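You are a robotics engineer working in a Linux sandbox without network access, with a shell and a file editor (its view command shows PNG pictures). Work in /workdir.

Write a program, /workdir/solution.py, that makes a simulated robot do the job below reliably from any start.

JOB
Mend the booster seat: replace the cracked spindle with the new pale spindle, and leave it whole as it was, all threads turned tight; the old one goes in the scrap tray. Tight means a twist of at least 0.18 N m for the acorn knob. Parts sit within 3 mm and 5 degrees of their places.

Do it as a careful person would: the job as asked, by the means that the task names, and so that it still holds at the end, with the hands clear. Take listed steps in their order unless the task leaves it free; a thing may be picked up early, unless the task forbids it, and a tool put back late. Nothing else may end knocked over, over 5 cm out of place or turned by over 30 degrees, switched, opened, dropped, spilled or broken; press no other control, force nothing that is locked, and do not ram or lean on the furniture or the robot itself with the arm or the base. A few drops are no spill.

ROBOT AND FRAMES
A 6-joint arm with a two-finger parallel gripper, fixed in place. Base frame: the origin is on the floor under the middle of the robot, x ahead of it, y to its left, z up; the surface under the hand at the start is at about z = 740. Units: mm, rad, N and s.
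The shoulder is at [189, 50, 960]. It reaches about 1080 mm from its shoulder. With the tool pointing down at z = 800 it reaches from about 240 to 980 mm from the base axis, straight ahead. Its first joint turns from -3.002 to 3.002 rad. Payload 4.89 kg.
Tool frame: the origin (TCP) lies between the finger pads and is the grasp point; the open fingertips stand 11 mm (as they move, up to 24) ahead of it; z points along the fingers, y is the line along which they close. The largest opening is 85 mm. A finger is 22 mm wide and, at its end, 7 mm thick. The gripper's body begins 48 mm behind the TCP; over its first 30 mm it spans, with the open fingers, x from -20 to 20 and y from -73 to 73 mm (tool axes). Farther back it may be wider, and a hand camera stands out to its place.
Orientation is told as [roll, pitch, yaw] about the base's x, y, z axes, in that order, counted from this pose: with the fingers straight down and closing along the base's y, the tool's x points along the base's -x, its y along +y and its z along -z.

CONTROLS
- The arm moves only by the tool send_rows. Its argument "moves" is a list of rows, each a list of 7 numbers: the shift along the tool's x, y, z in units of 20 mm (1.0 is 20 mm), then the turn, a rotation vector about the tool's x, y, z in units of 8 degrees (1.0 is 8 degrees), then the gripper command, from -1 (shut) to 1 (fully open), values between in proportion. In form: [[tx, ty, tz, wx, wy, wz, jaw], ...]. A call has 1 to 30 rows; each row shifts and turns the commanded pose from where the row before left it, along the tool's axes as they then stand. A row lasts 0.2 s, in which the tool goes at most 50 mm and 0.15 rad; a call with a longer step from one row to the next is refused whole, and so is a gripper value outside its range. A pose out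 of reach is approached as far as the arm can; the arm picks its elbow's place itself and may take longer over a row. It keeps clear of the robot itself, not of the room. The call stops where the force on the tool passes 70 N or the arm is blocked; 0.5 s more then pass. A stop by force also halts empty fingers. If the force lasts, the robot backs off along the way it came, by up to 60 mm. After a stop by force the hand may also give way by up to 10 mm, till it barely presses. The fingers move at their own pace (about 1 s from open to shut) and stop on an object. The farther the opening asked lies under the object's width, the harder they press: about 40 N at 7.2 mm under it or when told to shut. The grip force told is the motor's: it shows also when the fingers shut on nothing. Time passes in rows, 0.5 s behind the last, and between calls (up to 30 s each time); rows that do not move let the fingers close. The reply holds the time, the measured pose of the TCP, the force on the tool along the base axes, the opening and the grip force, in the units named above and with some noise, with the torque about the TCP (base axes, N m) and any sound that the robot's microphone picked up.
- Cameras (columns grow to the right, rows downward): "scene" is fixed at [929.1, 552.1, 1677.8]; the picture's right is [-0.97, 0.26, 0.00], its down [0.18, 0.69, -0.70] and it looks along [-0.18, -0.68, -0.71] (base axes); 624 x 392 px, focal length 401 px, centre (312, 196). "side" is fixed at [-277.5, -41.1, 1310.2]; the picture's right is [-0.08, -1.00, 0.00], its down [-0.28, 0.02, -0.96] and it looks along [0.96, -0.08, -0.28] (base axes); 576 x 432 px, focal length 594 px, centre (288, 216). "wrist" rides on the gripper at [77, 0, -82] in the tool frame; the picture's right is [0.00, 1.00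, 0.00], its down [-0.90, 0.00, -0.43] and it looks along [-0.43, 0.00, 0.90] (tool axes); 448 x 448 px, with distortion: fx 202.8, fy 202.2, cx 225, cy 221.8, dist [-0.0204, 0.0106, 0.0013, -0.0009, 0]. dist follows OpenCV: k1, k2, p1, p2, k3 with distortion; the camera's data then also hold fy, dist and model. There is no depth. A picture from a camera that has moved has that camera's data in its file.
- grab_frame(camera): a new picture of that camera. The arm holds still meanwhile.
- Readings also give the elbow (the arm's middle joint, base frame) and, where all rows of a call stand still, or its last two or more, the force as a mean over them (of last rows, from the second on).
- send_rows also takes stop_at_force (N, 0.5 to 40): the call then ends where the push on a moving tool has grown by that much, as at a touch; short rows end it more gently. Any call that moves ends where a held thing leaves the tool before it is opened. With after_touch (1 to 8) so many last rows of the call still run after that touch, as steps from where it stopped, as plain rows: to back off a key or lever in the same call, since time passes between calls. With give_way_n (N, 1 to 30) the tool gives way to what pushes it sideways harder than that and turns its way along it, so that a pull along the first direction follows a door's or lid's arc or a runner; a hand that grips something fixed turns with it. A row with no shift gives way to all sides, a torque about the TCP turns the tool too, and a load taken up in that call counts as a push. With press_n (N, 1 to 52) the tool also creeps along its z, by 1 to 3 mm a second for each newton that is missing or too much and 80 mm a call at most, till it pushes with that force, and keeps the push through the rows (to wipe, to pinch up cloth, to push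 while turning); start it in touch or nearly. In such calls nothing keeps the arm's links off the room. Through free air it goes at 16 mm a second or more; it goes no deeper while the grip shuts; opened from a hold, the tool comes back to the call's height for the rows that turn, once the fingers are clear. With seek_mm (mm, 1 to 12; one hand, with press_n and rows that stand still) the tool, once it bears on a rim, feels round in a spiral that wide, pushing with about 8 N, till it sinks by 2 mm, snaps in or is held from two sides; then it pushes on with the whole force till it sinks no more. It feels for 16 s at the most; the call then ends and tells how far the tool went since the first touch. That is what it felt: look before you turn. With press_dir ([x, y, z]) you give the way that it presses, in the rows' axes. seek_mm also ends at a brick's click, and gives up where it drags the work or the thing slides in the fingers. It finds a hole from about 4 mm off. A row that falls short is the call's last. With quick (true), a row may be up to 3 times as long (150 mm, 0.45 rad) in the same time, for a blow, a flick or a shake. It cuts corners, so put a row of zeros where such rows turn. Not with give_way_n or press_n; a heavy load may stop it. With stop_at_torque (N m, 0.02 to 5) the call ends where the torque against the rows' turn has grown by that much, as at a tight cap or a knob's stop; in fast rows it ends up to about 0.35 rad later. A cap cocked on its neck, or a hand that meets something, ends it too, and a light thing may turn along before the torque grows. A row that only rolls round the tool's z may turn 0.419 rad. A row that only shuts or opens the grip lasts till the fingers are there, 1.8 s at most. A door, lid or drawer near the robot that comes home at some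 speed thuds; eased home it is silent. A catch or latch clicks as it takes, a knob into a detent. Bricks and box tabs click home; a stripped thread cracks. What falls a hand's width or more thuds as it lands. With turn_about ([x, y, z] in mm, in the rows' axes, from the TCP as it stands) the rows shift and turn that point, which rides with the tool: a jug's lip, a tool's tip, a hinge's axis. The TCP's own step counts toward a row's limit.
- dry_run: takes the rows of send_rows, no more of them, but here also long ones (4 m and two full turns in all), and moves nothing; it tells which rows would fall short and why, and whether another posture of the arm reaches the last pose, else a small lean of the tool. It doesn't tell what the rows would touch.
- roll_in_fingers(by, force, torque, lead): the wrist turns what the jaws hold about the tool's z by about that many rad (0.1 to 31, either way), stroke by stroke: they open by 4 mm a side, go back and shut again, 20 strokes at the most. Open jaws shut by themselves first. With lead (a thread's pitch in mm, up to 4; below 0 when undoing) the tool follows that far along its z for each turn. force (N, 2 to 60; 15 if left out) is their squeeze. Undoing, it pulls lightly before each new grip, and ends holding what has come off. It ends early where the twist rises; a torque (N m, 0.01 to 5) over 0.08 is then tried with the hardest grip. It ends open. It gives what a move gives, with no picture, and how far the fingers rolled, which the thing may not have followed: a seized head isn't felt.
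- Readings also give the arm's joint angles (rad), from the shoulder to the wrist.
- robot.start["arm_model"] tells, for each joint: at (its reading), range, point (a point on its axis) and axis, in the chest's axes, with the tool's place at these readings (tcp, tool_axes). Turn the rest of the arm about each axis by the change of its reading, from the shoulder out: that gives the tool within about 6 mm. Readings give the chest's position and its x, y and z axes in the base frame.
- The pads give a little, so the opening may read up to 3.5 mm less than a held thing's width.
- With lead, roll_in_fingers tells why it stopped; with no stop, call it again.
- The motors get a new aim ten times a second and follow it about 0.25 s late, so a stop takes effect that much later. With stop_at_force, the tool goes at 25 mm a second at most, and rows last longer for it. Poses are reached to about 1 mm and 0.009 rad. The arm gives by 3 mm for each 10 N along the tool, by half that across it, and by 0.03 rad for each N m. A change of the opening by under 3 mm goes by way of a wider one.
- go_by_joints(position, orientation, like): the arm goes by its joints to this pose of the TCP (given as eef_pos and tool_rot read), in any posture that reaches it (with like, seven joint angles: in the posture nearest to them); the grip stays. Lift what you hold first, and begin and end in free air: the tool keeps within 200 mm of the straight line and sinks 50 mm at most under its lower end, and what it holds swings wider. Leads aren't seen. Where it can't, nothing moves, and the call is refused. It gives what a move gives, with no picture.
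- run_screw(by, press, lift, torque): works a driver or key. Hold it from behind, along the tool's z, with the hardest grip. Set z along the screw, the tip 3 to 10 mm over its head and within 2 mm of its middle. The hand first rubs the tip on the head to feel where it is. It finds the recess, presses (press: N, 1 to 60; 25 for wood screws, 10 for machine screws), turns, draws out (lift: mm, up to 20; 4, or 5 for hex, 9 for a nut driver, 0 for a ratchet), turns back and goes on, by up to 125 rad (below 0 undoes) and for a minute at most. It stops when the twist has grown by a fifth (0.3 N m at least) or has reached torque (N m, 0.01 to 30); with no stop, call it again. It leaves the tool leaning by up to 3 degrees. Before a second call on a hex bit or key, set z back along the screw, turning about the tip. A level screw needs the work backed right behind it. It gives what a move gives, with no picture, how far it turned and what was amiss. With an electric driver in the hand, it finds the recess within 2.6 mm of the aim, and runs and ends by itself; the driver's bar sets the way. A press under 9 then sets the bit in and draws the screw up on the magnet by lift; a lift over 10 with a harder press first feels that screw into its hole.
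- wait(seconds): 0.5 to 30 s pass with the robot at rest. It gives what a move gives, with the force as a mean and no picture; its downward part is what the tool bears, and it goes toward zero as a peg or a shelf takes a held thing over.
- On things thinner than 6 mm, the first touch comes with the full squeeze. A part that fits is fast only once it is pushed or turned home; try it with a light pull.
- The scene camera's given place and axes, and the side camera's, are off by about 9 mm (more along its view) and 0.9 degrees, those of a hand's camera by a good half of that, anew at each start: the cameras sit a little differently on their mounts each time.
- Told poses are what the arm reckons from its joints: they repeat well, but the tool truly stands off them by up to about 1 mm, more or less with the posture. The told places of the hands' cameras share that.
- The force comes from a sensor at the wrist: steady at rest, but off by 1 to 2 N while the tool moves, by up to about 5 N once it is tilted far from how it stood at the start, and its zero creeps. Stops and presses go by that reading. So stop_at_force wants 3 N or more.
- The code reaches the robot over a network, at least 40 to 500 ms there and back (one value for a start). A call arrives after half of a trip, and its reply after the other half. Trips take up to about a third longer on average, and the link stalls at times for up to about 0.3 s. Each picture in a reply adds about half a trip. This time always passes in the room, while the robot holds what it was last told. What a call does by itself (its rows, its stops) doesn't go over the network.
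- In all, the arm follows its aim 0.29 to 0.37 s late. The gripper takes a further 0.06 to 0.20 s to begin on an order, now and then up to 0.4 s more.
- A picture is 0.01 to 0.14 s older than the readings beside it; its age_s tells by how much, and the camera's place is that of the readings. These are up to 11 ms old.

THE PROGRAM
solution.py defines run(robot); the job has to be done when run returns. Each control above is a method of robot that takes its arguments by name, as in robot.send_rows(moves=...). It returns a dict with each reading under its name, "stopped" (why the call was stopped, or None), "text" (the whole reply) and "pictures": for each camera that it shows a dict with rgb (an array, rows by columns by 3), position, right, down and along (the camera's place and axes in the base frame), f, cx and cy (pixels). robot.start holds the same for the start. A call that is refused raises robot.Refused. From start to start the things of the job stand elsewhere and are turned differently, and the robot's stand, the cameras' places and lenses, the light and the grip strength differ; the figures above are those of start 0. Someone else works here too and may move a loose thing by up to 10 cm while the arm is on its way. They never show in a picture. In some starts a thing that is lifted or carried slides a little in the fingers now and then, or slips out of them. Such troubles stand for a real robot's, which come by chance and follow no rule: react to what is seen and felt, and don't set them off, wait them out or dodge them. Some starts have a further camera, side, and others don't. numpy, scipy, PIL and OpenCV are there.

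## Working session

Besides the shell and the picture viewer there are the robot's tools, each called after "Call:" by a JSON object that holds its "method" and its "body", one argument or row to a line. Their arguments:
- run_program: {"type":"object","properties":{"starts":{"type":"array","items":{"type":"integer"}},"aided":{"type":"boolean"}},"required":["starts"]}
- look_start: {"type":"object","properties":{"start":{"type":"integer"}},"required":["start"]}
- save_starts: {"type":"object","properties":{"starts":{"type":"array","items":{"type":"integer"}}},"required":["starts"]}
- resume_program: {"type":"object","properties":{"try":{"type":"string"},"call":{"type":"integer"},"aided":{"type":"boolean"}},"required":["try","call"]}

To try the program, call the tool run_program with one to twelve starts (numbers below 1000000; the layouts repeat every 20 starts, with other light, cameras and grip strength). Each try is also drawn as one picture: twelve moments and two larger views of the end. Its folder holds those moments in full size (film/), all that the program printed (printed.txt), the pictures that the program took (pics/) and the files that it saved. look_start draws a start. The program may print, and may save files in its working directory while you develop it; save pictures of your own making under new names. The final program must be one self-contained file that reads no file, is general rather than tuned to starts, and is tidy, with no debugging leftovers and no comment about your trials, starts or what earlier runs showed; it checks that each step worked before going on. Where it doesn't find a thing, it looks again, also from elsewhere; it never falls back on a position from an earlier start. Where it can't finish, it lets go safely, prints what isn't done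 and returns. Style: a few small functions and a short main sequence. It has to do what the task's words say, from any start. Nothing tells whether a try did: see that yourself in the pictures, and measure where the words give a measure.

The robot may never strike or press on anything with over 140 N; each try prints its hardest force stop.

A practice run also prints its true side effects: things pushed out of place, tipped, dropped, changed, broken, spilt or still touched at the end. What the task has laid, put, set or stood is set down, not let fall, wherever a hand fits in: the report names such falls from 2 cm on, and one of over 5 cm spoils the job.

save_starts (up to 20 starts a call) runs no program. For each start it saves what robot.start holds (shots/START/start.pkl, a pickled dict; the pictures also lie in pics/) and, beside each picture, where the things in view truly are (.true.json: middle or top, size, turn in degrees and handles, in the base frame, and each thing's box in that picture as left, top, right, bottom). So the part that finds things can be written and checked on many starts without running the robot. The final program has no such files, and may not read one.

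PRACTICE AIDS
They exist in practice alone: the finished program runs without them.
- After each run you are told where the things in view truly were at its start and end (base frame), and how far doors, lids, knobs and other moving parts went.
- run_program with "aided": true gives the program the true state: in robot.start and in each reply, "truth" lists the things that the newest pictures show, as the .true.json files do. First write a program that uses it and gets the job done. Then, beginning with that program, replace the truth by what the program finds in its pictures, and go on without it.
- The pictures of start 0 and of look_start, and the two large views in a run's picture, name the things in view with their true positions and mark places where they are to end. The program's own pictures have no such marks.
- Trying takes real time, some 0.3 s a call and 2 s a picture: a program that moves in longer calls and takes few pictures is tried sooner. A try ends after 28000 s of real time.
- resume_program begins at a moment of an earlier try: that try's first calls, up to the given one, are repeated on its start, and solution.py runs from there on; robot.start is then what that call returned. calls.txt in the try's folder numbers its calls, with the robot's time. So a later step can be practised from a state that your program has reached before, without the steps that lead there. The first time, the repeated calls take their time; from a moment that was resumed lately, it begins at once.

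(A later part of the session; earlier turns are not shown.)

```bash
cd /workdir/dev; sed -n 1,480p prog.py
```

```text
"""Mend the booster seat: swap its cracked spindle for the new pale one.

Lengths are in mm and angles in degrees. Poses are 4 x 4 matrices. A part's frame has its origin under the part's
middle and z up; the seat's has it on the bench under the rail, with x along the rail and y towards the back.
"""
from collections import namedtuple
from contextlib import suppress
from itertools import product
from operator import itemgetter

import cv2
import numpy as np
from numpy.linalg import inv, norm
from scipy.ndimage import gaussian_filter1d, map_coordinates
from scipy.spatial import cKDTree
from scipy.spatial.transform import Rotation
from scipy.special import expit

BENCH = 740.0
SEAT_TOP = 74.0
SOCKET_FLOOR = 60.0
RAIL_BOTTOM = 199.0
KNOB_BOTTOM = 229.0
STUD_LENGTH = 12.0
THREAD_LENGTH = 6.5  # also its number of turns
POSTS = (105.0, -105.0)
SOCKETS = (-63.0, -21.0, 21.0, 63.0)
SPINDLE_LENGTH = 151.0
STAND_FLOOR = 10.0
TRAY_FLOOR = 4.0

ARM_LENGTH = 818.0  # from shoulder to wrist
STROKE = 310.0  # what the wrist turns with one grip
STROKE_LEAD = STROKE / 360
MOUNT_SLACK = (5, 5, 8, 0.7, 0.7, 0.7)  # how far the hand camera may sit off its told pose
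TIGHT = 0.3  # N m
TRIES = 8


class Setback(Exception):
    """A step did not work out and may be tried again."""


def require(condition, complaint):
    if not condition:
        raise Setback(complaint)


# ---------------------------------------------------------------- poses

def shift(x=0.0, y=0.0, z=0.0):
    pose = np.eye(4)
    pose[:3, 3] = x, y, z
    return pose


def turn(x=0.0, y=0.0, z=0.0):
    pose = np.eye(4)
    pose[:3, :3] = Rotation.from_rotvec([x, y, z], degrees=True).as_matrix()
    return pose


def nudge(six):
    return shift(*six[:3]) @ turn(*six[3:])


def as_six(pose):
    return np.r_[pose[:3, 3], Rotation.from_matrix(pose[:3, :3]).as_rotvec(degrees=True)]


def apply(pose, points):
    return np.asarray(points, float) @ pose[:3, :3].T + pose[:3, 3]


def hand(x=0.0, y=0.0, z=0.0, yaw=0.0, pitch=0.0):
    """A tool pose pointing down, the camera on the -y side at yaw 0; pitch lowers the camera's side."""
    return shift(x, y, z) @ turn(z=90 + yaw) @ turn(y=180 - pitch)


def bearing(vector):
    return np.degrees(np.arctan2(vector[1], vector[0]))


def nearest_turn(angle, to):
    return to + (angle - to + 180) % 360 - 180


# ---------------------------------------------------------------- shapes
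# A solid is a stack of rings (rings x points x 3) and a shape is a list of solids.

def capped(rings):
    rings = np.asarray(rings, float)
    first, last = (np.broadcast_to(ring.mean(0), ring.shape)[None] for ring in rings[[0, -1]])
    return [np.concatenate([first, rings, last])]


def lathe(profile, sides=20):
    """A turned shape, from its (height, radius) profile."""
    angle = np.arange(sides) * 2 * np.pi / sides
    return capped([np.c_[r * np.cos(angle), r * np.sin(angle), np.full(sides, z)] for z, r in profile])


def prism(plan, low, high, taper=1):
    return capped([np.c_[np.multiply(plan, scale), np.full(len(plan), z)] for z, scale in ((low, taper), (high, 1))])


def mirrored(half):
    return half + [(-x, y) for x, y in reversed(half)]


def slab(length, width, low, high):
    return prism(mirrored([(length / 2, -width / 2), (length / 2, width / 2)]), low, high)


def moved(pose, shape):
    return [apply(pose, solid) for solid in shape]


def on_posts(shape):
    return [solid for x in POSTS for solid in moved(shift(x), shape)]


SEAT_PLAN = [(100, -187.8), (113.3, -186.3), (125.7, -179.9), (135.3, -168.1), (138.8, -150.5), (140.4, -90),
             (141.3, -60), (139.7, -35), (136, -10), (132.6, 9.5), (125.3, 22.1), (109.3, 29.6)]
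POST_PROFILE = [(74, 11.3), (89, 8.4), (124, 12.3), (182, 8.1), (199, 11), (199, 6), (224, 6), (227.5, 4), (227.5, 3),
                (241, 3)]
SPINDLE_PROFILE = [(0, 3.5), (2, 5), (14, 5), (14, 7.2), (26, 5.9), (56, 8.4), (139, 4.2), (146, 4.2), (151, 1.5)]
KNOB_PROFILE = [(0, 10.5), (3, 10.8), (10, 13.1), (15, 13.8), (19.5, 13.9), (25, 12.1), (29, 9.9), (32.5, 7.1), (35, 2)]
RAIL_FACE = [(129.5, 0), (129.7, 22), (128, 27.2), (122, 30), (82.4, 30), (58.3, 43), (49.7, 46), (19.3, 49.6)]
TRAY_PLAN = [(93.5, -49.2), (98.5, -44.2), (98.5, 44.2), (93.5, 49.2)]

SEAT = prism(mirrored(SEAT_PLAN), 50, SEAT_TOP) + on_posts(lathe(POST_PROFILE))
SPINDLE = lathe(SPINDLE_PROFILE)
KNOB = lathe(KNOB_PROFILE)
RAIL = moved(turn(x=90), prism(mirrored(RAIL_FACE), -11, 11)) + on_posts(lathe([(29.9, 6.4), (30.1, 6.4)]))
STAND = lathe([(-STAND_FLOOR, 48), (14, 48)], 12)
TRAY = prism(mirrored(TRAY_PLAN), 0, 25, (0.92, 0.82))


def turned(height, yaws, rest=np.eye(4)):
    return [shift(z=height) @ turn(z=yaw) @ rest for yaw in yaws]


def resting(shape, tilt, lean=0.0):
    """The pose of a part that rests round the origin, tipped towards y and leaning along x."""
    pose = turn(y=lean) @ turn(x=-tilt)
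    points = np.concatenate([solid.reshape(-1, 3) for solid in moved(pose, shape)])
    low, high = points.min(0), points.max(0)
    return shift(*-(low + high)[:2] / 2, -low[2]) @ pose


def ways_to_rest(shape, height):
    """How a fallen part may stand, lie or lean on a support of this height."""
    if shape is RAIL:
        ways = [(tilt, lean, 4) for tilt in (0, 90) for lean in (0, 18, -18)]
    elif shape is KNOB:
        ways = [(0, 0, 360), (90, 0, 30)]
    else:
        ways = [(0, 0, 360), (15, 0, 20), (35, 0, 10), (55, 0, 8), (75, 0, 6), (93, 0, 6), (110, 0, 6)]
    return [rest for tilt, lean, step in ways
            for rest in turned(height, range(0, 360, step), resting(shape, tilt, lean))]


def hand_shape(width):
    """A slightly generous hull of the gripper as its camera sees it, in the tool frame."""
    y, tip = width / 2, np.interp(width, [0, 30, 60, 85], [24, 23, 18.5, 11])
    pad = [(y - 0.5, tip + 1), (y - 0.5, tip - 40), (y + 10, tip - 40), (y + 10, tip + 1)]
    links = [(y - 0.5, tip - 38), (12, -58), (12, -75), (75, -75), (y * 0.4 + 60, -55), (y + 20, tip - 38)]
    finger = moved(turn(z=90) @ turn(x=90), prism(pad, -12, 12) + prism(links, -18, 18))
    return finger + moved(turn(z=180), finger) + slab(42, 80, -75, -54)


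def faces(solid):
    """The four corners and the outward area vector of each face."""
    following = np.roll(solid, -1, 1)
    a, b, c, d = solid[:-1], following[:-1], following[1:], solid[1:]
    area = np.cross(c - a, d - b) / 2
    area[[0, -1]] = area[[0, -1]].mean(1, keepdims=True)
    return a, b, c, d, area


def surface(shape, count):
    """Points spread evenly over a shape, with their outward normals."""
    a, b, c, d, area = (np.concatenate([part.reshape(-1, 3) for part in parts]) for parts in zip(*map(faces, shape)))
    total = np.cumsum(norm(area, axis=1))
    k = np.searchsorted(total, (np.arange(count) + 0.5) / count * total[-1])
    u, v = (np.arange(count) * [[0.7549], [0.5698]] % 1)[..., None]
    points = (a[k] * (1 - u) + b[k] * u) * (1 - v) + (d[k] * (1 - u) + c[k] * u) * v
    return points, area[k] / norm(area[k], axis=1, keepdims=True)


def hidden(points, eye, shape):
    """Which points lie behind the shape, seen from the eye."""
    covered = np.zeros(len(points), bool)
    for solid in shape:
        a, b, c, d = (corner.reshape(-1, 3) - eye for corner in faces(solid)[:4])
        triangles = np.concatenate([np.stack([a, b, c], 2), np.stack([a, c, d], 2)])
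        weights = inv(triangles[np.linalg.det(triangles) < -1e-3]) @ (points - eye).T
        covered |= ((weights.min(1) > 0) & (weights.sum(1) > 1)).any(0)
    return covered


def outline(shape, eye, spacing):
    """Points and tangents along the silhouettes and sharp edges that face the eye, spacing radians apart."""
    starts, ends = [], []
    for solid in shape:
        a, b, _, d, area = faces(solid)
        normal = area / (norm(area, axis=2, keepdims=True) + 1e-9)
        front = (normal * (eye - a)).sum(2) > 0
        lengthwise = front != np.roll(front, 1, 1)
        sharp = (normal[1:] * normal[:-1]).sum(2) < 0.3
        around = (front[1:] != front[:-1]) | (front[1:] & sharp)
        starts += [a[lengthwise], a[1:][around]]
        ends += [d[lengthwise], b[1:][around]]
    start = np.concatenate(starts)
    edge = np.concatenate(ends) - start
    length = norm(edge, axis=1)
    angle = length / norm(start + edge / 2 - eye, axis=1)
    total = np.cumsum(angle)
    marks = np.arange(spacing / 2, total[-1], spacing)
    k = np.searchsorted(total, marks)
    return start[k] + edge[k] * (1 - (total[k] - marks) / angle[k])[:, None], edge[k] / length[k, None]


# ---------------------------------------------------------------- pictures

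def tones(rgb, floor):
    """The logarithms of red over green, of green over blue, and of green; floor tames the noise in the dark."""
    level = np.log(cv2.GaussianBlur(np.float32(rgb), (0, 0), 0.7) + floor)
    return np.dstack([level[..., 0] - level[..., 1], level[..., 1] - level[..., 2], level[..., 1]])


class View:
    """An undistorted picture. mount corrects the camera's told pose; blind is what the hand puts in its way."""

    def __init__(self, picture, mount=None, tool=None, blind=()):
        self.focal = np.array([picture["f"], picture.get("fy", picture["f"])])
        self.centre = np.array([picture["cx"], picture["cy"]])
        self.size = np.array(picture["rgb"].shape[1::-1])
        lens = np.array([[self.focal[0], 0, self.centre[0]], [0, self.focal[1], self.centre[1]], [0, 0, 1]])
        maps = cv2.initUndistortRectifyMap(lens, np.array(picture.get("dist", [0] * 5), float), None, lens,
                                           tuple(self.size), cv2.CV_32FC1)
        self.rgb = cv2.remap(np.float32(picture["rgb"]), *maps, cv2.INTER_CUBIC,
                             borderMode=cv2.BORDER_REPLICATE).clip(0, 255)
        self.told = shift(*picture["position"])
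        self.told[:3, :3] = Rotation.from_matrix(np.c_[picture["right"], picture["down"], picture["along"]]).as_matrix()
        self.mount = np.zeros(6) if mount is None else mount
        self.tool, self.blind = tool, list(blind)

    @property
    def pose(self):
        return self.told @ nudge(self.mount)

    def project(self, points, pose=None):
        local = apply(inv(self.pose if pose is None else pose), points)
        return local[..., :2] / np.maximum(local[..., 2:], 1) * self.focal + self.centre

    def colours(self, pixels):
        return np.stack([map_coordinates(self.rgb[..., k], [pixels[..., 1], pixels[..., 0]], order=1, mode="nearest")
                         for k in range(3)], -1)

    def evidence(self, colour, known=()):
        """How well each pixel has the colour, from 0 to 1; NaN where the hand or a known shape is."""
        warm, yellow, _ = cv2.split(tones(self.rgb, 3))
        mask = np.zeros(warm.shape, np.uint8)
        for solid in self.blind + list(known):
            for quad in self.project(np.stack(faces(solid)[:4], 2)).reshape(-1, 4, 2):
                cv2.fillConvexPoly(mask, np.int32(quad.clip(-1e4, 1e4).round()), 1)
        return np.where(cv2.dilate(mask, np.ones((5, 5))), np.nan, colour(warm, yellow, self.rgb[..., 1]))

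    def tones_beside(self, before):
        """The tones of an earlier view from the same place and of this one, brought to match."""
        rays = (np.dstack(np.meshgrid(*map(np.arange, self.size))) - self.centre) / self.focal
        far = apply(self.pose, 400 * np.dstack([rays, np.ones(rays.shape[:2])]))
        old, new = tones(before.colours(before.project(far)), 20), tones(self.rgb, 20)
        return old, new - np.median(new - old, (0, 1))


def changed(old, new):
    """How clearly each pixel's tones differ, from 0 to 1."""
    excess = np.maximum(new - cv2.dilate(old, None), cv2.erode(old, None) - new).clip(0)
    return expit((norm(excess * [2, 2, 0.7], axis=2) - 0.11) / 0.03)


def brightened(old, new):
    return expit((new - old)[..., 2] / 0.04)


# Colours are told apart by their first two tones and by the green level.

def red(warm, yellow, bright):
    glaring = expit((warm - yellow - 0.04) / 0.02) * expit((warm - 0.12) / 0.02)
    return np.maximum(expit((warm - 0.3) / 0.03), glaring)


def grey(warm, yellow, bright):
    limit = np.minimum(0.13, cv2.GaussianBlur(yellow, (0, 0), 25) - 0.02)
    return expit((limit - yellow) / 0.025) * expit((0.12 - warm) / 0.025) * expit((225 - bright) / 8)


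def ochre(warm, yellow, bright):
    around = cv2.GaussianBlur(yellow, (0, 0), 12)
    return expit((yellow - around - 0.07) / 0.025) * expit((yellow - warm - 0.07) / 0.025)


def bare_wood(warm, yellow, bright):
    wood = expit((yellow - warm - 0.03) / 0.02) * expit((yellow - 0.13) / 0.02) * expit((0.27 - warm) / 0.02)
    return np.maximum(wood, expit((bright - 225) / 5))


def plan_view(views, images, grid, height, doubt=0):
    """The mean evidence at the points of a level grid; doubt counts as so many more views that show nothing."""
    points = np.dstack([grid, np.full(grid.shape[:2], height)])
    seen = np.array([cv2.remap(np.float32(image), np.float32(view.project(points)), None, cv2.INTER_LINEAR,
                               borderValue=np.nan) for view, image in zip(views, images)])
    count = np.isfinite(seen).sum(0) + doubt
    return np.where(count > 0, np.nansum(seen, 0) / np.maximum(count, 1), 0.3)


def level_grid(centre, cells, step):
    offsets = np.arange(-cells, cells + 1) * step
    return np.dstack(np.meshgrid(offsets, offsets, indexing="ij")) + centre[:2]


def silhouette_probes(shape, eye, margin):
    """Pairs of points just inside and just outside the shape's silhouette."""
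    points, normals = surface(shape, 600)
    outside = points + margin * normals
    pairs = np.stack([points - 5 * normals, outside], 1)[~hidden(2 * outside - eye, eye, shape)]
    return pairs[::max(1, len(pairs) // 60)]


def search(shape, views, images, rests, centre, radius, step, eye=(0, 0, 1e4), doubt=0):
    """For each rest, where the shape stands out best in the images of evidence; (score, pose) pairs, the best first.

    rests are the ways it may lie, as poses at x = y = 0; each is tried everywhere within radius of centre.
    """
    probes = [np.rint(silhouette_probes(moved(rest, shape), np.array(eye), 3 * step) / [step, step, 6]).astype(int)
              for rest in rests]
    every = np.concatenate(probes).reshape(-1, 3)
    cells, border = int(radius / step), abs(every[:, :2]).max()
    grid = level_grid(centre, cells + border, step)
    plans = {z: np.float32(plan_view(views, images, grid, 6 * z, doubt)) for z in set(every[:, 2])}

    def window(x, y, z):
        return plans[z][border + x:border + x + 2 * cells + 1, border + y:border + y + 2 * cells + 1]

    found = []
    for rest, pairs in zip(rests, probes):
        score = sum(window(*inside) - window(*outside) for inside, outside in pairs) / len(pairs)
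        x, y = np.unravel_index(score.argmax(), score.shape)
        found.append((score[x, y], shift(*grid[border + x, border + y]) @ rest))
    return sorted(found, key=itemgetter(0), reverse=True)


def visible_outline(view, shape, others):
    """The outline points of a shape that the view shows, with their normals in the picture."""
    eye = view.pose[:3, 3]
    points, tangents = outline(shape, eye, 3.0 / view.focal[0])
    pixels = view.project(points)
    keep = ((pixels > 6) & (pixels < view.size - 7)).all(1)
    points, tangents, pixels = points[keep], tangents[keep], pixels[keep]
    ray = (points - eye) / norm(points - eye, axis=1, keepdims=True)
    side = np.cross(tangents, ray)
    side /= norm(side, axis=1, keepdims=True) + 1e-9
    keep = ~hidden(points - 0.7 * ray, eye, shape)
    for margin in (-1.5, 1.5):
        keep &= ~hidden(points + margin * side - 3 * ray, eye, view.blind + list(others))
    along = view.project(points + 0.1 * tangents) - pixels
    normals = along[:, ::-1] * [1, -1] / (norm(along, axis=1, keepdims=True) + 1e-9)
    return points[keep], normals[keep]


def edge_offsets(view, pixels, normals, reach):
    """The distance along each normal to the likeliest colour edge, and that edge's contrast."""
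    steps = np.arange(-reach - 2, reach + 2.1, 0.5)
    line = pixels[:, None] + steps[:, None] * normals[:, None]
    across = normals[:, None, ::-1] * [1, -1]
    colour = sum(view.colours(line + k * across) for k in (-1, 0, 1)) / 3
    slope = gaussian_filter1d(colour, 1.2, axis=1, order=1) * 2
    tint = slope - colour * ((slope * colour).sum(2) / ((colour ** 2).sum(2) + 30))[..., None]
    contrast = np.sqrt((slope ** 2).sum(2) + 8 * (tint ** 2).sum(2))
    peak = (contrast > np.roll(contrast, 1, 1)) & (contrast >= np.roll(contrast, -1, 1)) & (abs(steps) <= reach)
    best = (peak * np.sqrt(contrast) * np.exp(-(steps / reach) ** 2)).argmax(1).clip(1, len(steps) - 2)
    rows = np.arange(len(best))
    before, top, after = (contrast[rows, best + k] for k in (-1, 0, 1))
    fine = (0.25 * (after - before) / np.maximum(2 * top - before - after, 1e-6)).clip(-0.5, 0.5)
    return steps[best] + fine, top * peak[rows, best]


def fit(shape, pose, views, slack, others=(), reaches=(6, 4, 2.5, 2), mount_slack=(0,) * 6):
    """Fit the shape's outline to the edges in the views; returns the pose and the share of the outline found.

    slack is the expected error of each of the pose's six parameters (0 holds it), and mount_slack that of the hand
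    camera's mount, which is then refined in place. reaches are the pixels searched in each round.
    """
    slack = np.r_[slack, mount_slack].astype(float)
    free = np.flatnonzero(slack)
    state = np.r_[np.zeros(6), views[0].mount]

    def pixels(view, points, at):
        return view.project(apply(pose @ nudge(at[:6]), points), view.told @ nudge(at[6:]))

    def along_normals(at):
        return np.concatenate([(pixels(view, points, at) * normals).sum(1) for view, points, normals in seen])

    for reach in reaches:
        now = pose @ nudge(state[:6])
        outlines = [visible_outline(view, moved(now, shape), others) for view in views]
        seen = [(view, apply(inv(now), points), normals) for view, (points, normals) in zip(views, outlines)
                if len(points)]
        if sum(len(points) for _, points, _ in seen) < 12:
            return pose, 0.0
        jacobian = np.stack([along_normals(state + np.eye(12)[k] / 100) - along_normals(state) for k in free], 1) * 100
        for _ in range(2):
            offset, contrast = np.concatenate(
                [edge_offsets(view, pixels(view, points, state), normals, reach) for view, points, normals in seen], 1)
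            step = np.zeros(len(free))
            for _ in range(8):
                miss = offset - jacobian @ step
                weight = contrast ** 2 / (contrast ** 2 + 100) / (1 + (4 * miss / reach) ** 2) / 2
                step = np.linalg.solve(jacobian.T * weight @ jacobian + np.diag(slack[free] ** -2),
                                       jacobian.T * weight @ offset - state[free] / slack[free] ** 2)
            state[free] += step
        views[0].mount[:] = state[6:]
    distance = np.concatenate([norm(apply(now, points) - view.pose[:3, 3], axis=1) for view, points, _ in seen])
    return pose @ nudge(state[:6]), np.mean((abs(miss) < np.maximum(0.8, 120 / distance)) & (contrast > 4))


def fit_level(shape, pose, views, others, reaches=(6, 4, 2.5, 2)):
    """Fit a shape that can only slide and turn on a level support."""
    frame = shift(*pose[:3, 3])
    fitted, share = fit(moved(inv(frame) @ pose, shape), frame, views, (8, 8, 0, 0, 0, 4), others, reaches)
    return fitted @ inv(frame) @ pose, share


# ---------------------------------------------------------------- the arm

def lean_and_yaw(pose):
    """Split a tool's orientation into its lean from straight down (a rotation vector) and its yaw."""
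    axis = np.cross([0, 0, -1], pose[:3, 2])
    lean = axis / (norm(axis) + 1e-9) * np.degrees(np.arctan2(norm(axis), -pose[2, 2]))
    return lean, bearing(-(turn(*-lean) @ pose)[:2, 0])


def wrist_points(pose):
    """The centres of the wrist's three joints, from the hand back, and of the shoulder."""
    centre, shoulder = apply(pose, [0, 0, -242]), np.array([60.0, 0, 960])
    out = (centre - shoulder)[:2]
    side = turn(z=bearing(out) - np.degrees(np.arcsin(min(1, 134 / norm(out)))))[:3, 1]
    back = np.cross(pose[:3, 2], side)
    second = centre - 100 * back / norm(back)
    return centre, second, second - 127 * side, shoulder


def in_reach(pose, margin=6):
    *_, first, shoulder = wrist_points(pose)
    return norm(first - shoulder) < ARM_LENGTH - margin


def wrist_roll(pose):
    """The last joint's angle in this pose."""
    centre, second, *_ = wrist_points(pose)
    x, y, _ = (second - centre) @ pose[:3, :3]
    return bearing((x, -y))


def pulled_in(pose):
    """The pose, brought towards the robot as far as the arm's reach needs."""
    while not in_reach(pose):
        pose = shift(*-5 * pose[:2, 3] / norm(pose[:2, 3])) @ pose
    return pose


def arm_spheres(pose, opening):
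    """Centres and radii of spheres that cover the hand, its camera and the wrist, with about 6 mm to spare."""
    y = opening / 2
    finger = [(0, y + 2, 12, 11), (0, y + 4, -5, 13), (0, y + 10, -28, 19), (0, 28 + y / 2, -60, 22)]
    body = [(77, 0, -90, 25), (-48, 0, -88, 28)] + [(0, 0, z, 42) for z in range(-95, -280, -30)]
    local = np.array(finger + [(x, -y, z, r) for x, y, z, r in finger] + body)
```

```bash
cd /workdir/dev; sed -n 480,980p prog.py
```

```text
    local = np.array(finger + [(x, -y, z, r) for x, y, z, r in finger] + body)
    centre, second, first, shoulder = wrist_points(pose)
    elbow = (first + shoulder) / 2 + [0, 0, np.sqrt(max(0, ARM_LENGTH ** 2 - norm(first - shoulder) ** 2)) / 2]
    cones = (centre, second, 1.3, 48, 48), (second, first, 1.25, 50, 72), (first, elbow, 0.6, 68, 60)
    links = np.concatenate([np.linspace([*a, near], [*a + (b - a) * part, far], 6) for a, b, part, near, far in cones])
    return np.r_[apply(pose, local[:, :3]), links[:, :3]], np.r_[local[:, 3], links[:, 3]]


class Arm:
    """Moves the tool, always starting from where it is measured to be."""

    def __init__(self, robot):
        self.robot = robot
        self.reading = robot.start
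        self.opening = min(85.0, self.width)

    @property
    def pose(self):
        pose = shift(*self.reading["eef_pos"])
        pose[:3, :3] = Rotation.from_euler("xyz", self.reading["tool_rot"]).as_matrix()
        return pose @ turn(y=180)

    @property
    def width(self):
        return self.reading["width"]

    @property
    def roll(self):
        """The last joint's angle."""
        return np.degrees(self.reading["joint angles"][-1])

    def send(self, steps, **options):
        """Send steps (shift and turn in the tool's axes), one a row; returns whether something stopped them."""
        rows = [[*map(float, np.divide(step, [20, 20, 20, 8, 8, 8])), self.opening / 42.5 - 1] for step in steps]
        for first in range(0, len(rows), 30):
            self.reading = self.robot.send_rows(moves=rows[first:first + 30], **options)
            if self.reading["stopped"]:
                return True
        return False

    def steps_to(self, target):
        """Steps along the straight line to the target, turning the way that keeps the last joint in its range."""
        start = self.pose
        (lean, yaw), (end_lean, end_yaw) = lean_and_yaw(start), lean_and_yaw(target)
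        base = np.degrees(self.reading["joint angles"][0])
        yaw = nearest_turn(yaw, base - self.roll)
        end_yaw = nearest_turn(end_yaw, base + bearing(target[:2, 3]) - bearing(start[:2, 3]))
        count = int(max(norm((target - start)[:3, 3]) / 40, (norm(end_lean - lean) + abs(end_yaw - yaw)) / 8)) + 1
        way = np.linspace(np.r_[start[:3, 3], lean, yaw], np.r_[target[:3, 3], end_lean, end_yaw], count + 1)
        poses = [nudge(point[:6]) @ turn(z=point[6]) @ turn(y=180) for point in way]
        return [as_six(inv(before) @ after) for before, after in zip(poses, poses[1:])]

    def move(self, target, **options):
        """Go to the target through free air."""
        require(in_reach(target, 0), "a place is out of reach")
        for _ in range(2):
            require(not self.send(self.steps_to(target) + [np.zeros(6)], **options), self.reading["stopped"])
            if norm((target - self.pose)[:3, 3]) < 4:
                return
        raise Setback("the arm did not get to its place")

    def feel(self, target, force=4):
        """Go gently towards the target; returns whether something stopped the hand."""
        return self.send(self.steps_to(target), stop_at_force=force)

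    def spin(self, angle, advance=0.0, **options):
        """Roll about the tool's z (clockwise, seen from behind), advancing along it."""
        count = int(abs(angle) / 23.5) + 1
        return self.send([np.array([0, 0, advance, 0, 0, angle]) / count] * count, **options)

    def grip(self, opening):
        self.opening = opening
        self.send([np.zeros(6)])


# ---------------------------------------------------------------- what is where

class Thing:
    """A thing's shape and pose. The pose follows its holder: the seat, the arm or nothing.

    home is a part's pose on the seat, and keeper what it may rest in on the bench. A lost thing has to be looked for;
    a fallen one may lie in any way.
    """

    def __init__(self, name, shape, colour, home=None):
        self.name, self.shape, self.colour, self.home = name, shape, colour, home
        self.holder = self.offset = self.keeper = None
        self.lost = self.fallen = False

    @property
    def pose(self):
        return self.offset if self.holder is None else self.holder.pose @ self.offset

    @property
    def middle(self):
        return apply(self.pose, surface(self.shape, 50)[0]).mean(0)

    def put(self, pose, holder=None):
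        self.holder, self.offset = holder, pose if holder is None else inv(holder.pose) @ pose
        self.lost, self.fallen = False, self.fallen and holder is None


class Bench:
    """The arm and what is known of the things on the bench."""

    def __init__(self, robot):
        self.robot, self.arm = robot, Arm(robot)
        self.setbacks = Setback, robot.Refused, ValueError, IndexError  # the last two: a picture that gives no fit
        self.mount = np.zeros(6)
        self.overviews, self.references, self.bad_spots = [], [], []
        self.seat = Thing("seat", SEAT, red)
        self.rail = Thing("rail", RAIL, red, shift(z=RAIL_BOTTOM))
        self.knobs = [Thing(f"{side} knob", KNOB, red, shift(x, 0, KNOB_BOTTOM))
                      for side, x in zip(("right", "left"), POSTS)]
        self.spindles = [Thing("spindle", SPINDLE, red, shift(x, 0, SOCKET_FLOOR)) for x in SOCKETS]
        self.cracked = None
        self.new = Thing("new spindle", SPINDLE, ochre)
        self.stand = self.new.keeper = Thing("stand", STAND, bare_wood)
        self.tray = Thing("tray", TRAY, grey)
        parts = [self.rail] + self.knobs + self.spindles
        for part in parts:
            part.holder, part.offset = self.seat, part.home
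        self.things = [self.seat, self.new, self.stand, self.tray] + parts

    @property
    def held(self):
        return next((thing for thing in self.things if thing.holder is self.arm), None)

    def assembly(self, thing):
        """The thing's shape with all that is mounted on it, in its own frame."""
        return thing.shape + [solid for part in self.things if part.holder is thing
                              for solid in moved(part.offset, part.shape)]

    def standing(self, but=None):
        """The things on the bench whose place is known, but for one thing and what is mounted on it."""
        return [thing for thing in self.things if thing.offset is not None and thing.holder is not self.arm
                and (but is None or but not in (thing, thing.holder))]

    def others(self, but=None, support=None):
        """The shapes that may hide this thing."""
        return [solid for thing in self.standing(but) if thing is not support
                for solid in moved(thing.pose, thing.shape)]

    def obstacles(self, but=None):
        return np.concatenate([apply(thing.pose, surface(thing.shape, 1500 if thing is self.seat else 200)[0])
                               for thing in self.standing(but)])

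    def facing(self, place):
        """A frame on the bench under this place, turned like the seat."""
        return shift(*place[:2], BENCH) @ turn(z=bearing(self.seat.pose[:2, 0]))

    def room(self, tools, opening, but=None):
        """For each tool pose, the room that hand and wrist have there and on the way in; -99 if it is no use."""
        tree = cKDTree(self.obstacles(but))

        def gap(pose, width):
            centres, radii = arm_spheres(pose, width)
            feasible = (in_reach(pose) and abs(wrist_roll(pose)) < 168 and norm(wrist_points(pose)[0][:2]) > 300
                        and (centres[:, 2] - radii + 6 * (radii < 20)).min() > BENCH + 3)
            return (tree.query(centres)[0] - radii).min() if feasible else -99

        back = shift(z=-60)
        return np.array([min(gap(pose, width) for pose in (tool, tool @ back, shift(z=40) @ tool @ back))
                         for tool, width in zip(tools, np.broadcast_to(opening, len(tools)))])

    def roomiest(self, tools, opening, but=None):
        """The index of the first tool pose with ample room, else of the one with the most."""
        room = np.minimum(self.room(tools, opening, but), 20)
        note("room", but, 0, None, [], room)
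        require(room.max() > -5, "there is no room for the hand")
        return room.argmax()

    def hang(self, pose):
        """How far the hand and its load reach below the TCP in this pose."""
        centres, radii = arm_spheres(pose, self.arm.opening)
        load = moved(pose @ self.held.offset, self.held.shape) if self.held else []
        return pose[2, 3] - min([(centres[:, 2] - radii).min()] + [solid[..., 2].min() for solid in load])

    def clear_height(self, start, target):
        """The height of the TCP at which hand and load pass over whatever stands near the way."""
        points = self.obstacles()
        near = cKDTree(np.linspace(start[:2, 3], target[:2, 3], 20)).query(points[:, :2])[0] < 170
        return points[near, 2].max(initial=BENCH + 50) + max(self.hang(start), self.hang(target)) + 35

    def aloft(self, pose):
        """The pose, raised if need be over what stands near it."""
        pose = pulled_in(pose)
        return shift(z=max(0, self.clear_height(pose, pose) - pose[2, 3])) @ pose

    def move(self, target, gently=False):
        self.arm.move(target, **({"stop_at_force": 12} if gently else {}))
        self.check_hold()

    def travel(self, target):
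        """Go to the target over the top of things, and come down gently."""
        start = self.arm.pose
        height = self.clear_height(start, target)
        for pose in (start, target):
            if pose[2, 3] < height - 5:
                self.move(pulled_in(shift(z=height - pose[2, 3]) @ pose))
        self.move(target, gently=target[2, 3] < height - 30)

    def is_clear(self, target):
        """Whether hand and load have room all along the straight way to the target."""
        tree, pose, gaps = cKDTree(self.obstacles()), self.arm.pose, []
        load = apply(self.held.offset, surface(self.held.shape, 60)[0])
        for step in self.arm.steps_to(target):
            pose = pose @ nudge(step)
            centres, radii = arm_spheres(pose, self.arm.opening)
            gaps += [(tree.query(centres)[0] - radii).min(), tree.query(apply(pose, load))[0].min(),
                     pose[2, 3] - self.hang(pose) - BENCH - 25]
        return in_reach(target) and min(gaps) > 20

    def carry(self, target):
        """Take the held part to the target low down, round the seat's back; where there is no such way, over it."""
        arm, seat = self.arm, self.seat.pose
        height = max(arm.pose[2, 3], target[2, 3])
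        start, above = (pulled_in(shift(z=height - pose[2, 3]) @ pose) for pose in (arm.pose, target))
        side = np.sign(apply(inv(seat), [start[:3, 3], target[:3, 3]])[:, 0].sum())
        corner = shift(*(apply(seat, [200 * side, -65, 0]) - self.held.middle)[:2]) @ start
        if arm.pose[2, 3] < height - 5:
            self.move(start)
        if not self.is_clear(above) and self.is_clear(corner):
            self.move(corner)
        note("carry", self.held, self.is_clear(above), None, [])
        if not self.is_clear(above):
            return self.travel(target)
        self.move(above)
        if target[2, 3] < height - 1:
            self.move(target, gently=True)

    def lose(self, part):
        """Count the part as fallen from its last place."""
        part.put(shift(*part.middle[:2], BENCH) @ turn(z=bearing(part.pose[:2, 0])))
        part.lost = part.fallen = True

    def check_hold(self):
        part = self.held
        if part and self.arm.width < (5 if part.shape is SPINDLE else 20):
            self.lose(part)
            raise Setback(f"the {part.name} has slipped out of the fingers")

    def look(self, pose=None):
        """A picture of the hand camera, from this pose if one is given."""
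        if pose is not None:
            self.travel(pulled_in(pose))
        picture = self.robot.grab_frame(camera="wrist")["pictures"]["wrist"]
        view = View(picture, self.mount, self.arm.pose, moved(self.arm.pose, hand_shape(self.arm.width)))
        if self.held:
            self.track_hold(self.held, view)
            view.blind += moved(self.held.pose, self.held.shape)
        return view

    def track_hold(self, part, view):
        """Follow a slide of the part along the fingers, or any slide or swing that fits clearly better.

        A spindle's small slides hardly show, nor any along its own axis; they are left to be felt.
        """
        shape, tool = moved(part.offset, part.shape), self.arm.pose
        (pose, share), (free, free_share) = (fit(shape, tool, [view], slack, reaches=(12, 6, 3, 2)) for slack in
                                             ((0, 0.5, 5, 0.4, 0, 0.4), (4, 0.5, 5, 0.4, 5, 0.4)))
        if free_share > share + 0.15 and (part.shape is not KNOB or share < 0.5):
            pose, share = free, free_share
        elif part.shape is SPINDLE:
            return
        end_on = part.shape is SPINDLE and abs(part.offset[2, 2]) > 0.9
        slid = tool @ nudge(as_six(inv(tool) @ pose) * [1, 0, not end_on, 0, 1, 0]) @ part.offset
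        note(f"hold {free_share:.2f}", part, share, slid, [view])
        if share > 0.5:
            part.put(slid, self.arm)

    def track(self, thing, views, still=0.0):
        """Correct the pose of a thing (of the seat, if it is mounted there), unless by less than still mm.

        Returns whether the thing was near its place; if not, it counts as lost.
        """
        thing = thing.holder or thing
        pose, share = fit_level(self.assembly(thing), thing.pose, views, self.others(thing))
        note("track", thing, share, pose, views)
        thing.lost = share < (0.35 if thing is self.tray else 0.5)
        if not thing.lost and norm(as_six(inv(thing.pose) @ pose)) > still:
            thing.put(pose)
        return not thing.lost

    def sight(self, thing, *tools):
        """Look at the thing from these tool poses (None is where the hand is), and correct its pose."""
        require(self.track(thing, [self.look(tool) for tool in tools]), f"the {thing.name} is not where it was")


def note(*args):
    pass


# ---------------------------------------------------------------- looking round

def search_seat(bench, view, centre, radius, yaws, step):
    eye = view.pose[:3, 3] - [*centre[:2], 0]
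    shape = bench.assembly(bench.seat)
    return search(shape, [view], [view.evidence(red)], turned(BENCH, yaws), centre, radius, step, eye)[0]


def settle(shape, pose, views, others):
    """Fit the shape from a rough pose; if it fits poorly, also from farther along its length."""
    fits = []
    for distance in (0, -15, 15, -30, 30):
        fits.append(fit_level(shape, pose @ shift(distance), views, others, (10, 6, 3, 2)))
        if not 0.35 < fits[0][1] < 0.85:
            break
    return max(fits, key=itemgetter(1))


def find(bench, thing, views, centre, radius):
    """Search the views for an upright thing by its colour, and fit it; returns whether it was found."""
    yaw = bearing((thing if thing is bench.rail else bench.seat).pose[:2, 0])
    others = bench.others(thing, thing.keeper)
    if thing is bench.seat:
        score, pose = search_seat(bench, views[-1], centre, radius, yaw + np.arange(-42, 43, 6), 5)
    else:
        yaws = yaw + (np.arange(-88, 90, 4) if thing in (bench.rail, bench.tray) else np.zeros(1))
        rests = turned(BENCH + STAND_FLOOR * (thing is bench.new), yaws)
        images = [view.evidence(thing.colour, others) for view in views]
        score, pose = search(thing.shape, views, images, rests, centre, radius, 3)[0]
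    pose, share = settle(bench.assembly(thing), pose, views, others)
    note(f"find {score:.2f}", thing, share, pose, views)
    if score < 0.35 or share < 0.55:
        return False
    thing.put(pose)
    if thing is bench.new:
        bench.stand.put(pose)
    return True


def distinct(shape, found):
    """Those poses of a search that score fairly and lie well apart."""
    points, poses = surface(shape, 20)[0], []
    for score, pose in found:
        if score > 0.18 and all(norm(apply(pose - other, points), axis=1).max() > 20 for other in poses):
            poses.append(pose)
    return poses


def search_changes(bench, part, views):
    """Poses, on the bench or on the seat, in which a fallen part would explain what has changed.

    The places that the spindles have left are changes too, and are passed over.
    """
    seat, poses = bench.seat, []
    left = moved(bench.stand.pose, SPINDLE) + moved(seat.pose @ bench.cracked.home, SPINDLE)
    pairs = [view.tones_beside(before) for view, before in zip(views, bench.references)]
    for support, height, centre, radius in ((part.keeper, BENCH, part.middle, 300),
                                            (seat, BENCH + SEAT_TOP, apply(seat.pose, [0, -80, 0]), 130)):
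        known = bench.others(part, support) + left
        reds = np.array([view.evidence(red, known) for view in views])
        if part is bench.new:
            clues = [[brightened(*pair) for pair in pairs] * (1 - reds), [view.evidence(ochre, known) for view in views]]
        else:
            clues = [[changed(*pair) for pair in pairs] * reds]
        for images in clues:
            found = search(part.shape, views, images, ways_to_rest(part.shape, height), centre, radius, 4, doubt=2)
            poses += distinct(part.shape, found)[:12 // len(clues)]
    return poses


def best_fits(bench, part, poses, views, places):
    """Fit the part freely from each of these poses; (pose, share, share that is new) triples, the newest first.

    What the survey saw of an outline is not new; at the places where such a part stood then, a usual share is not.
    """
    others, fits = bench.others(part, part.keeper), []
    slack = (10, 10, 10, 10 * (part.shape is not KNOB), 10, 10 * (part.shape is RAIL))
    for pose in poses:
        pose, share = fit(part.shape, pose, views, slack, others, (8, 5, 3, 2))
        stood = min(norm((pose - place)[:3, 3]) for place in places) < 15
        old = 0.3 if stood else fit(part.shape, pose, bench.references, (0.1, 0, 0, 0, 0, 0), others, (2,))[1]
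        fits.append((pose, share, share - old))
    return sorted(fits, key=itemgetter(2), reverse=True)


def find_fallen(bench, part):
    """Take the survey's views again and fit the part to what is new in them; returns whether it was found.

    It may also have come down where it was then, on the seat or in its stand. The rail's ends look alike: if it is
    upright, it is taken to have turned as little as possible.
    """
    bench.arm.grip(85)
    views = [bench.look(before.tool) for before in bench.references]
    home = bench.seat.pose @ part.home
    places = [shift(z=4) @ home] + [bench.stand.pose] * (part is bench.new)
    fits = best_fits(bench, part, search_changes(bench, part, views) + places, views, places)
    note("changed", part, fits[0][1], fits[0][0], views)
    frame = bench.facing(apply(fits[0][0], surface(part.shape, 50)[0]).mean(0))
    views += [bench.look(bench.aloft(frame @ hand(x, -20, 170))) for x in (60, -60)]
    slid = [pose @ shift(z=z) for pose, *_ in fits[:3] for z in (0, -12, 12, -24, 24, -36, 36)]
    pose, share, new = best_fits(bench, part, slid, views, places)[0]
    note("fallen", part, share, pose, views)
    if part.shape is RAIL and pose[2, 2] > 0.5 and pose[:3, 0] @ part.pose[:3, 0] < 0:
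        pose = pose @ turn(z=180)
    if share > (0.65 if part.shape is KNOB else 0.48) and new > 0.22:
        at_home = norm((pose - home)[:2, 3]) < 6 and pose[2, 2] > 0.98 and pose[2, 3] > home[2, 3] - 6
        part.put(pose, bench.seat if at_home else None)
    return not part.lost


def locate(bench, thing):
    """Look for a thing near its last place, then from other sides and farther round."""
    if thing.fallen:
        return require(find_fallen(bench, thing), f"the fallen {thing.name} was not found")
    frame, views = bench.facing(thing.pose[:3, 3]), []
    height = {bench.seat: 380, bench.new: 310, bench.tray: 320}.get(thing, 220)
    needed = 2 if thing is bench.tray else 1
    for x, y, radius in ((0, 0, 130), (120, -40, 140), (-120, -40, 200), (0, -100, 300), (0, 100, 300)):
        views.append(bench.look(bench.aloft(frame @ hand(x, y - max(0, height - 250) * 0.9, height))))
        if len(views) >= needed and find(bench, thing, views, frame[:2, 3], radius):
            return
    thing.lost, thing.fallen = True, thing.home is not None
    raise Setback(f"the {thing.name} was not found")


def fit_with_mount(bench, views):
    """Fit the seat and the hand camera's mount together; returns the seat's pose and the share of its outline found.

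    The first view alone cannot tell a shift of the one from a shift of the other, so several shifts are tried.
    """
    seat, camera, mount, fits = bench.seat, views[0].pose, bench.mount.copy(), []
    for x, y in product((0, -7, 7, -14, 14), repeat=2):
        bench.mount[:] = mount + np.r_[np.array([x, y, 0]) @ views[0].told[:3, :3], 0, 0, 0]
        pose, share = fit(bench.assembly(seat), views[0].pose @ inv(camera) @ seat.pose, views, (20, 20, 2, 0, 0, 5),
                          (), (10, 6, 4, 2.5, 2), MOUNT_SLACK)
        fits.append((pose, share, bench.mount.copy()))
        if share > 0.82:
            break
    pose, share, bench.mount[:] = max(fits, key=itemgetter(1))
    return pose, share


def measure_seat(bench):
    """Find the seat, and from five views of it also how the hand camera sits on its mount."""
    seat, shape = bench.seat, bench.assembly(bench.seat)
    scene = View(bench.robot.grab_frame(camera="scene")["pictures"]["scene"])
    seat.put(search_seat(bench, scene, (550, 0), 700, range(0, 360, 10), 8)[1])
    bench.arm.grip(85)
    frame, yaws = seat.pose, bearing(seat.pose[:2, 0]) + np.arange(-42, 43, 6)
    for x, y in ((0, -110), (120, -140), (-120, -140), (0, -220)):
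        bench.mount[:] = 0
        views = [bench.look(frame @ hand(x, y, 380))]
        pose = search_seat(bench, views[0], frame[:2, 3], 160, yaws, 5)[1]
        pose, share = fit(shape, pose, views, (20, 20, 0, 0, 0, 5), (), (14, 10, 6, 3), MOUNT_SLACK)
        note("first", seat, share, pose, views)
        if share > 0.55:
            break
    require(share > 0.55, "the seat was not found")
    seat.put(pose)
    for place in (hand(-30, -10, 320, -90), hand(0, -90, 295, 0, 35), hand(30, -10, 320, 90), hand(60, 30, 320, 145)):
        views.append(bench.look(seat.pose @ place))
    pose, share = fit_with_mount(bench, views)
    note("survey", seat, share, pose, views)
    require(share > 0.68, "the views of the seat do not agree")
    seat.put(pose)
    return views


def crack_score(spindle, view):
    """How much paler than the rest of the spindle its palest streaks are."""
    line = [(x, 0, z) for z in range(25, 120) for x in (-1.5, 0, 1.5)]
    green = view.colours(view.project(apply(spindle.pose, line)))[:, 1]
    return np.percentile(green, 93) / np.median(green)


def find_crack(bench, view):
    """The spindle with the pale crack; where the view leaves doubt, from further ones."""
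    for x in (-60, 60, 0, None):
        scores = [crack_score(spindle, view) for spindle in bench.spindles]
        note("crack", None, 0, None, [], np.round(scores, 2).tolist())
        if max(scores) > 1.3 * sorted(scores)[-2]:
            return bench.spindles[np.argmax(scores)]
        require(x is not None, "no spindle shows a crack")
        view = bench.look(bench.seat.pose @ hand(x, -80, 240, 0, 40))


def free_spot(bench, part, rests):
    """One of these rests for the held part on bare bench, beside the seat, with room for the hand."""
    seat, views, step = bench.seat, bench.overviews, 10
    grid, known = level_grid(seat.pose[:3, 3], 60, step), bench.others()
    images = [view.evidence(bare_wood, known) for view in views]
    bare = cv2.GaussianBlur(plan_view(views, images, grid, BENCH), (0, 0), 1)
    behind_front = (grid - seat.pose[:2, 3]) @ seat.pose[:2, 1] > -225
    room = step * cv2.distanceTransform(np.uint8((bare > 0.55) & behind_front), cv2.DIST_L2, 5)
    room = np.minimum(room, cKDTree([*bench.obstacles()[:, :2], *bench.bad_spots]).query(grid)[0])
    cost = norm(grid - apply(seat.pose, [0, -80, 0])[:2], axis=2) + 0.5 * norm(grid, axis=2)
    spots = []
    for rest in rests:
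        pose = bench.facing((0, 0)) @ rest
        cells = np.rint(apply(pose, surface(part.shape, 30)[0])[:, :2] / step).astype(int)
        least = np.min([np.roll(room, -cell, (0, 1)) for cell in cells], 0)
        fits = (least > 50) & (norm(grid, axis=2) > 400)
        spots += zip((cost - 2 * np.minimum(least, 90))[fits], [shift(*place) @ pose for place in grid[fits]])
    spots = [spot for _, spot in sorted(spots, key=itemgetter(0))]
    for first in range(0, min(len(spots), 1500), 50):
        some = spots[first:first + 50]
        roomy = bench.room([spot @ inv(part.offset) for spot in some], 50) > 20
        if roomy.any():
```

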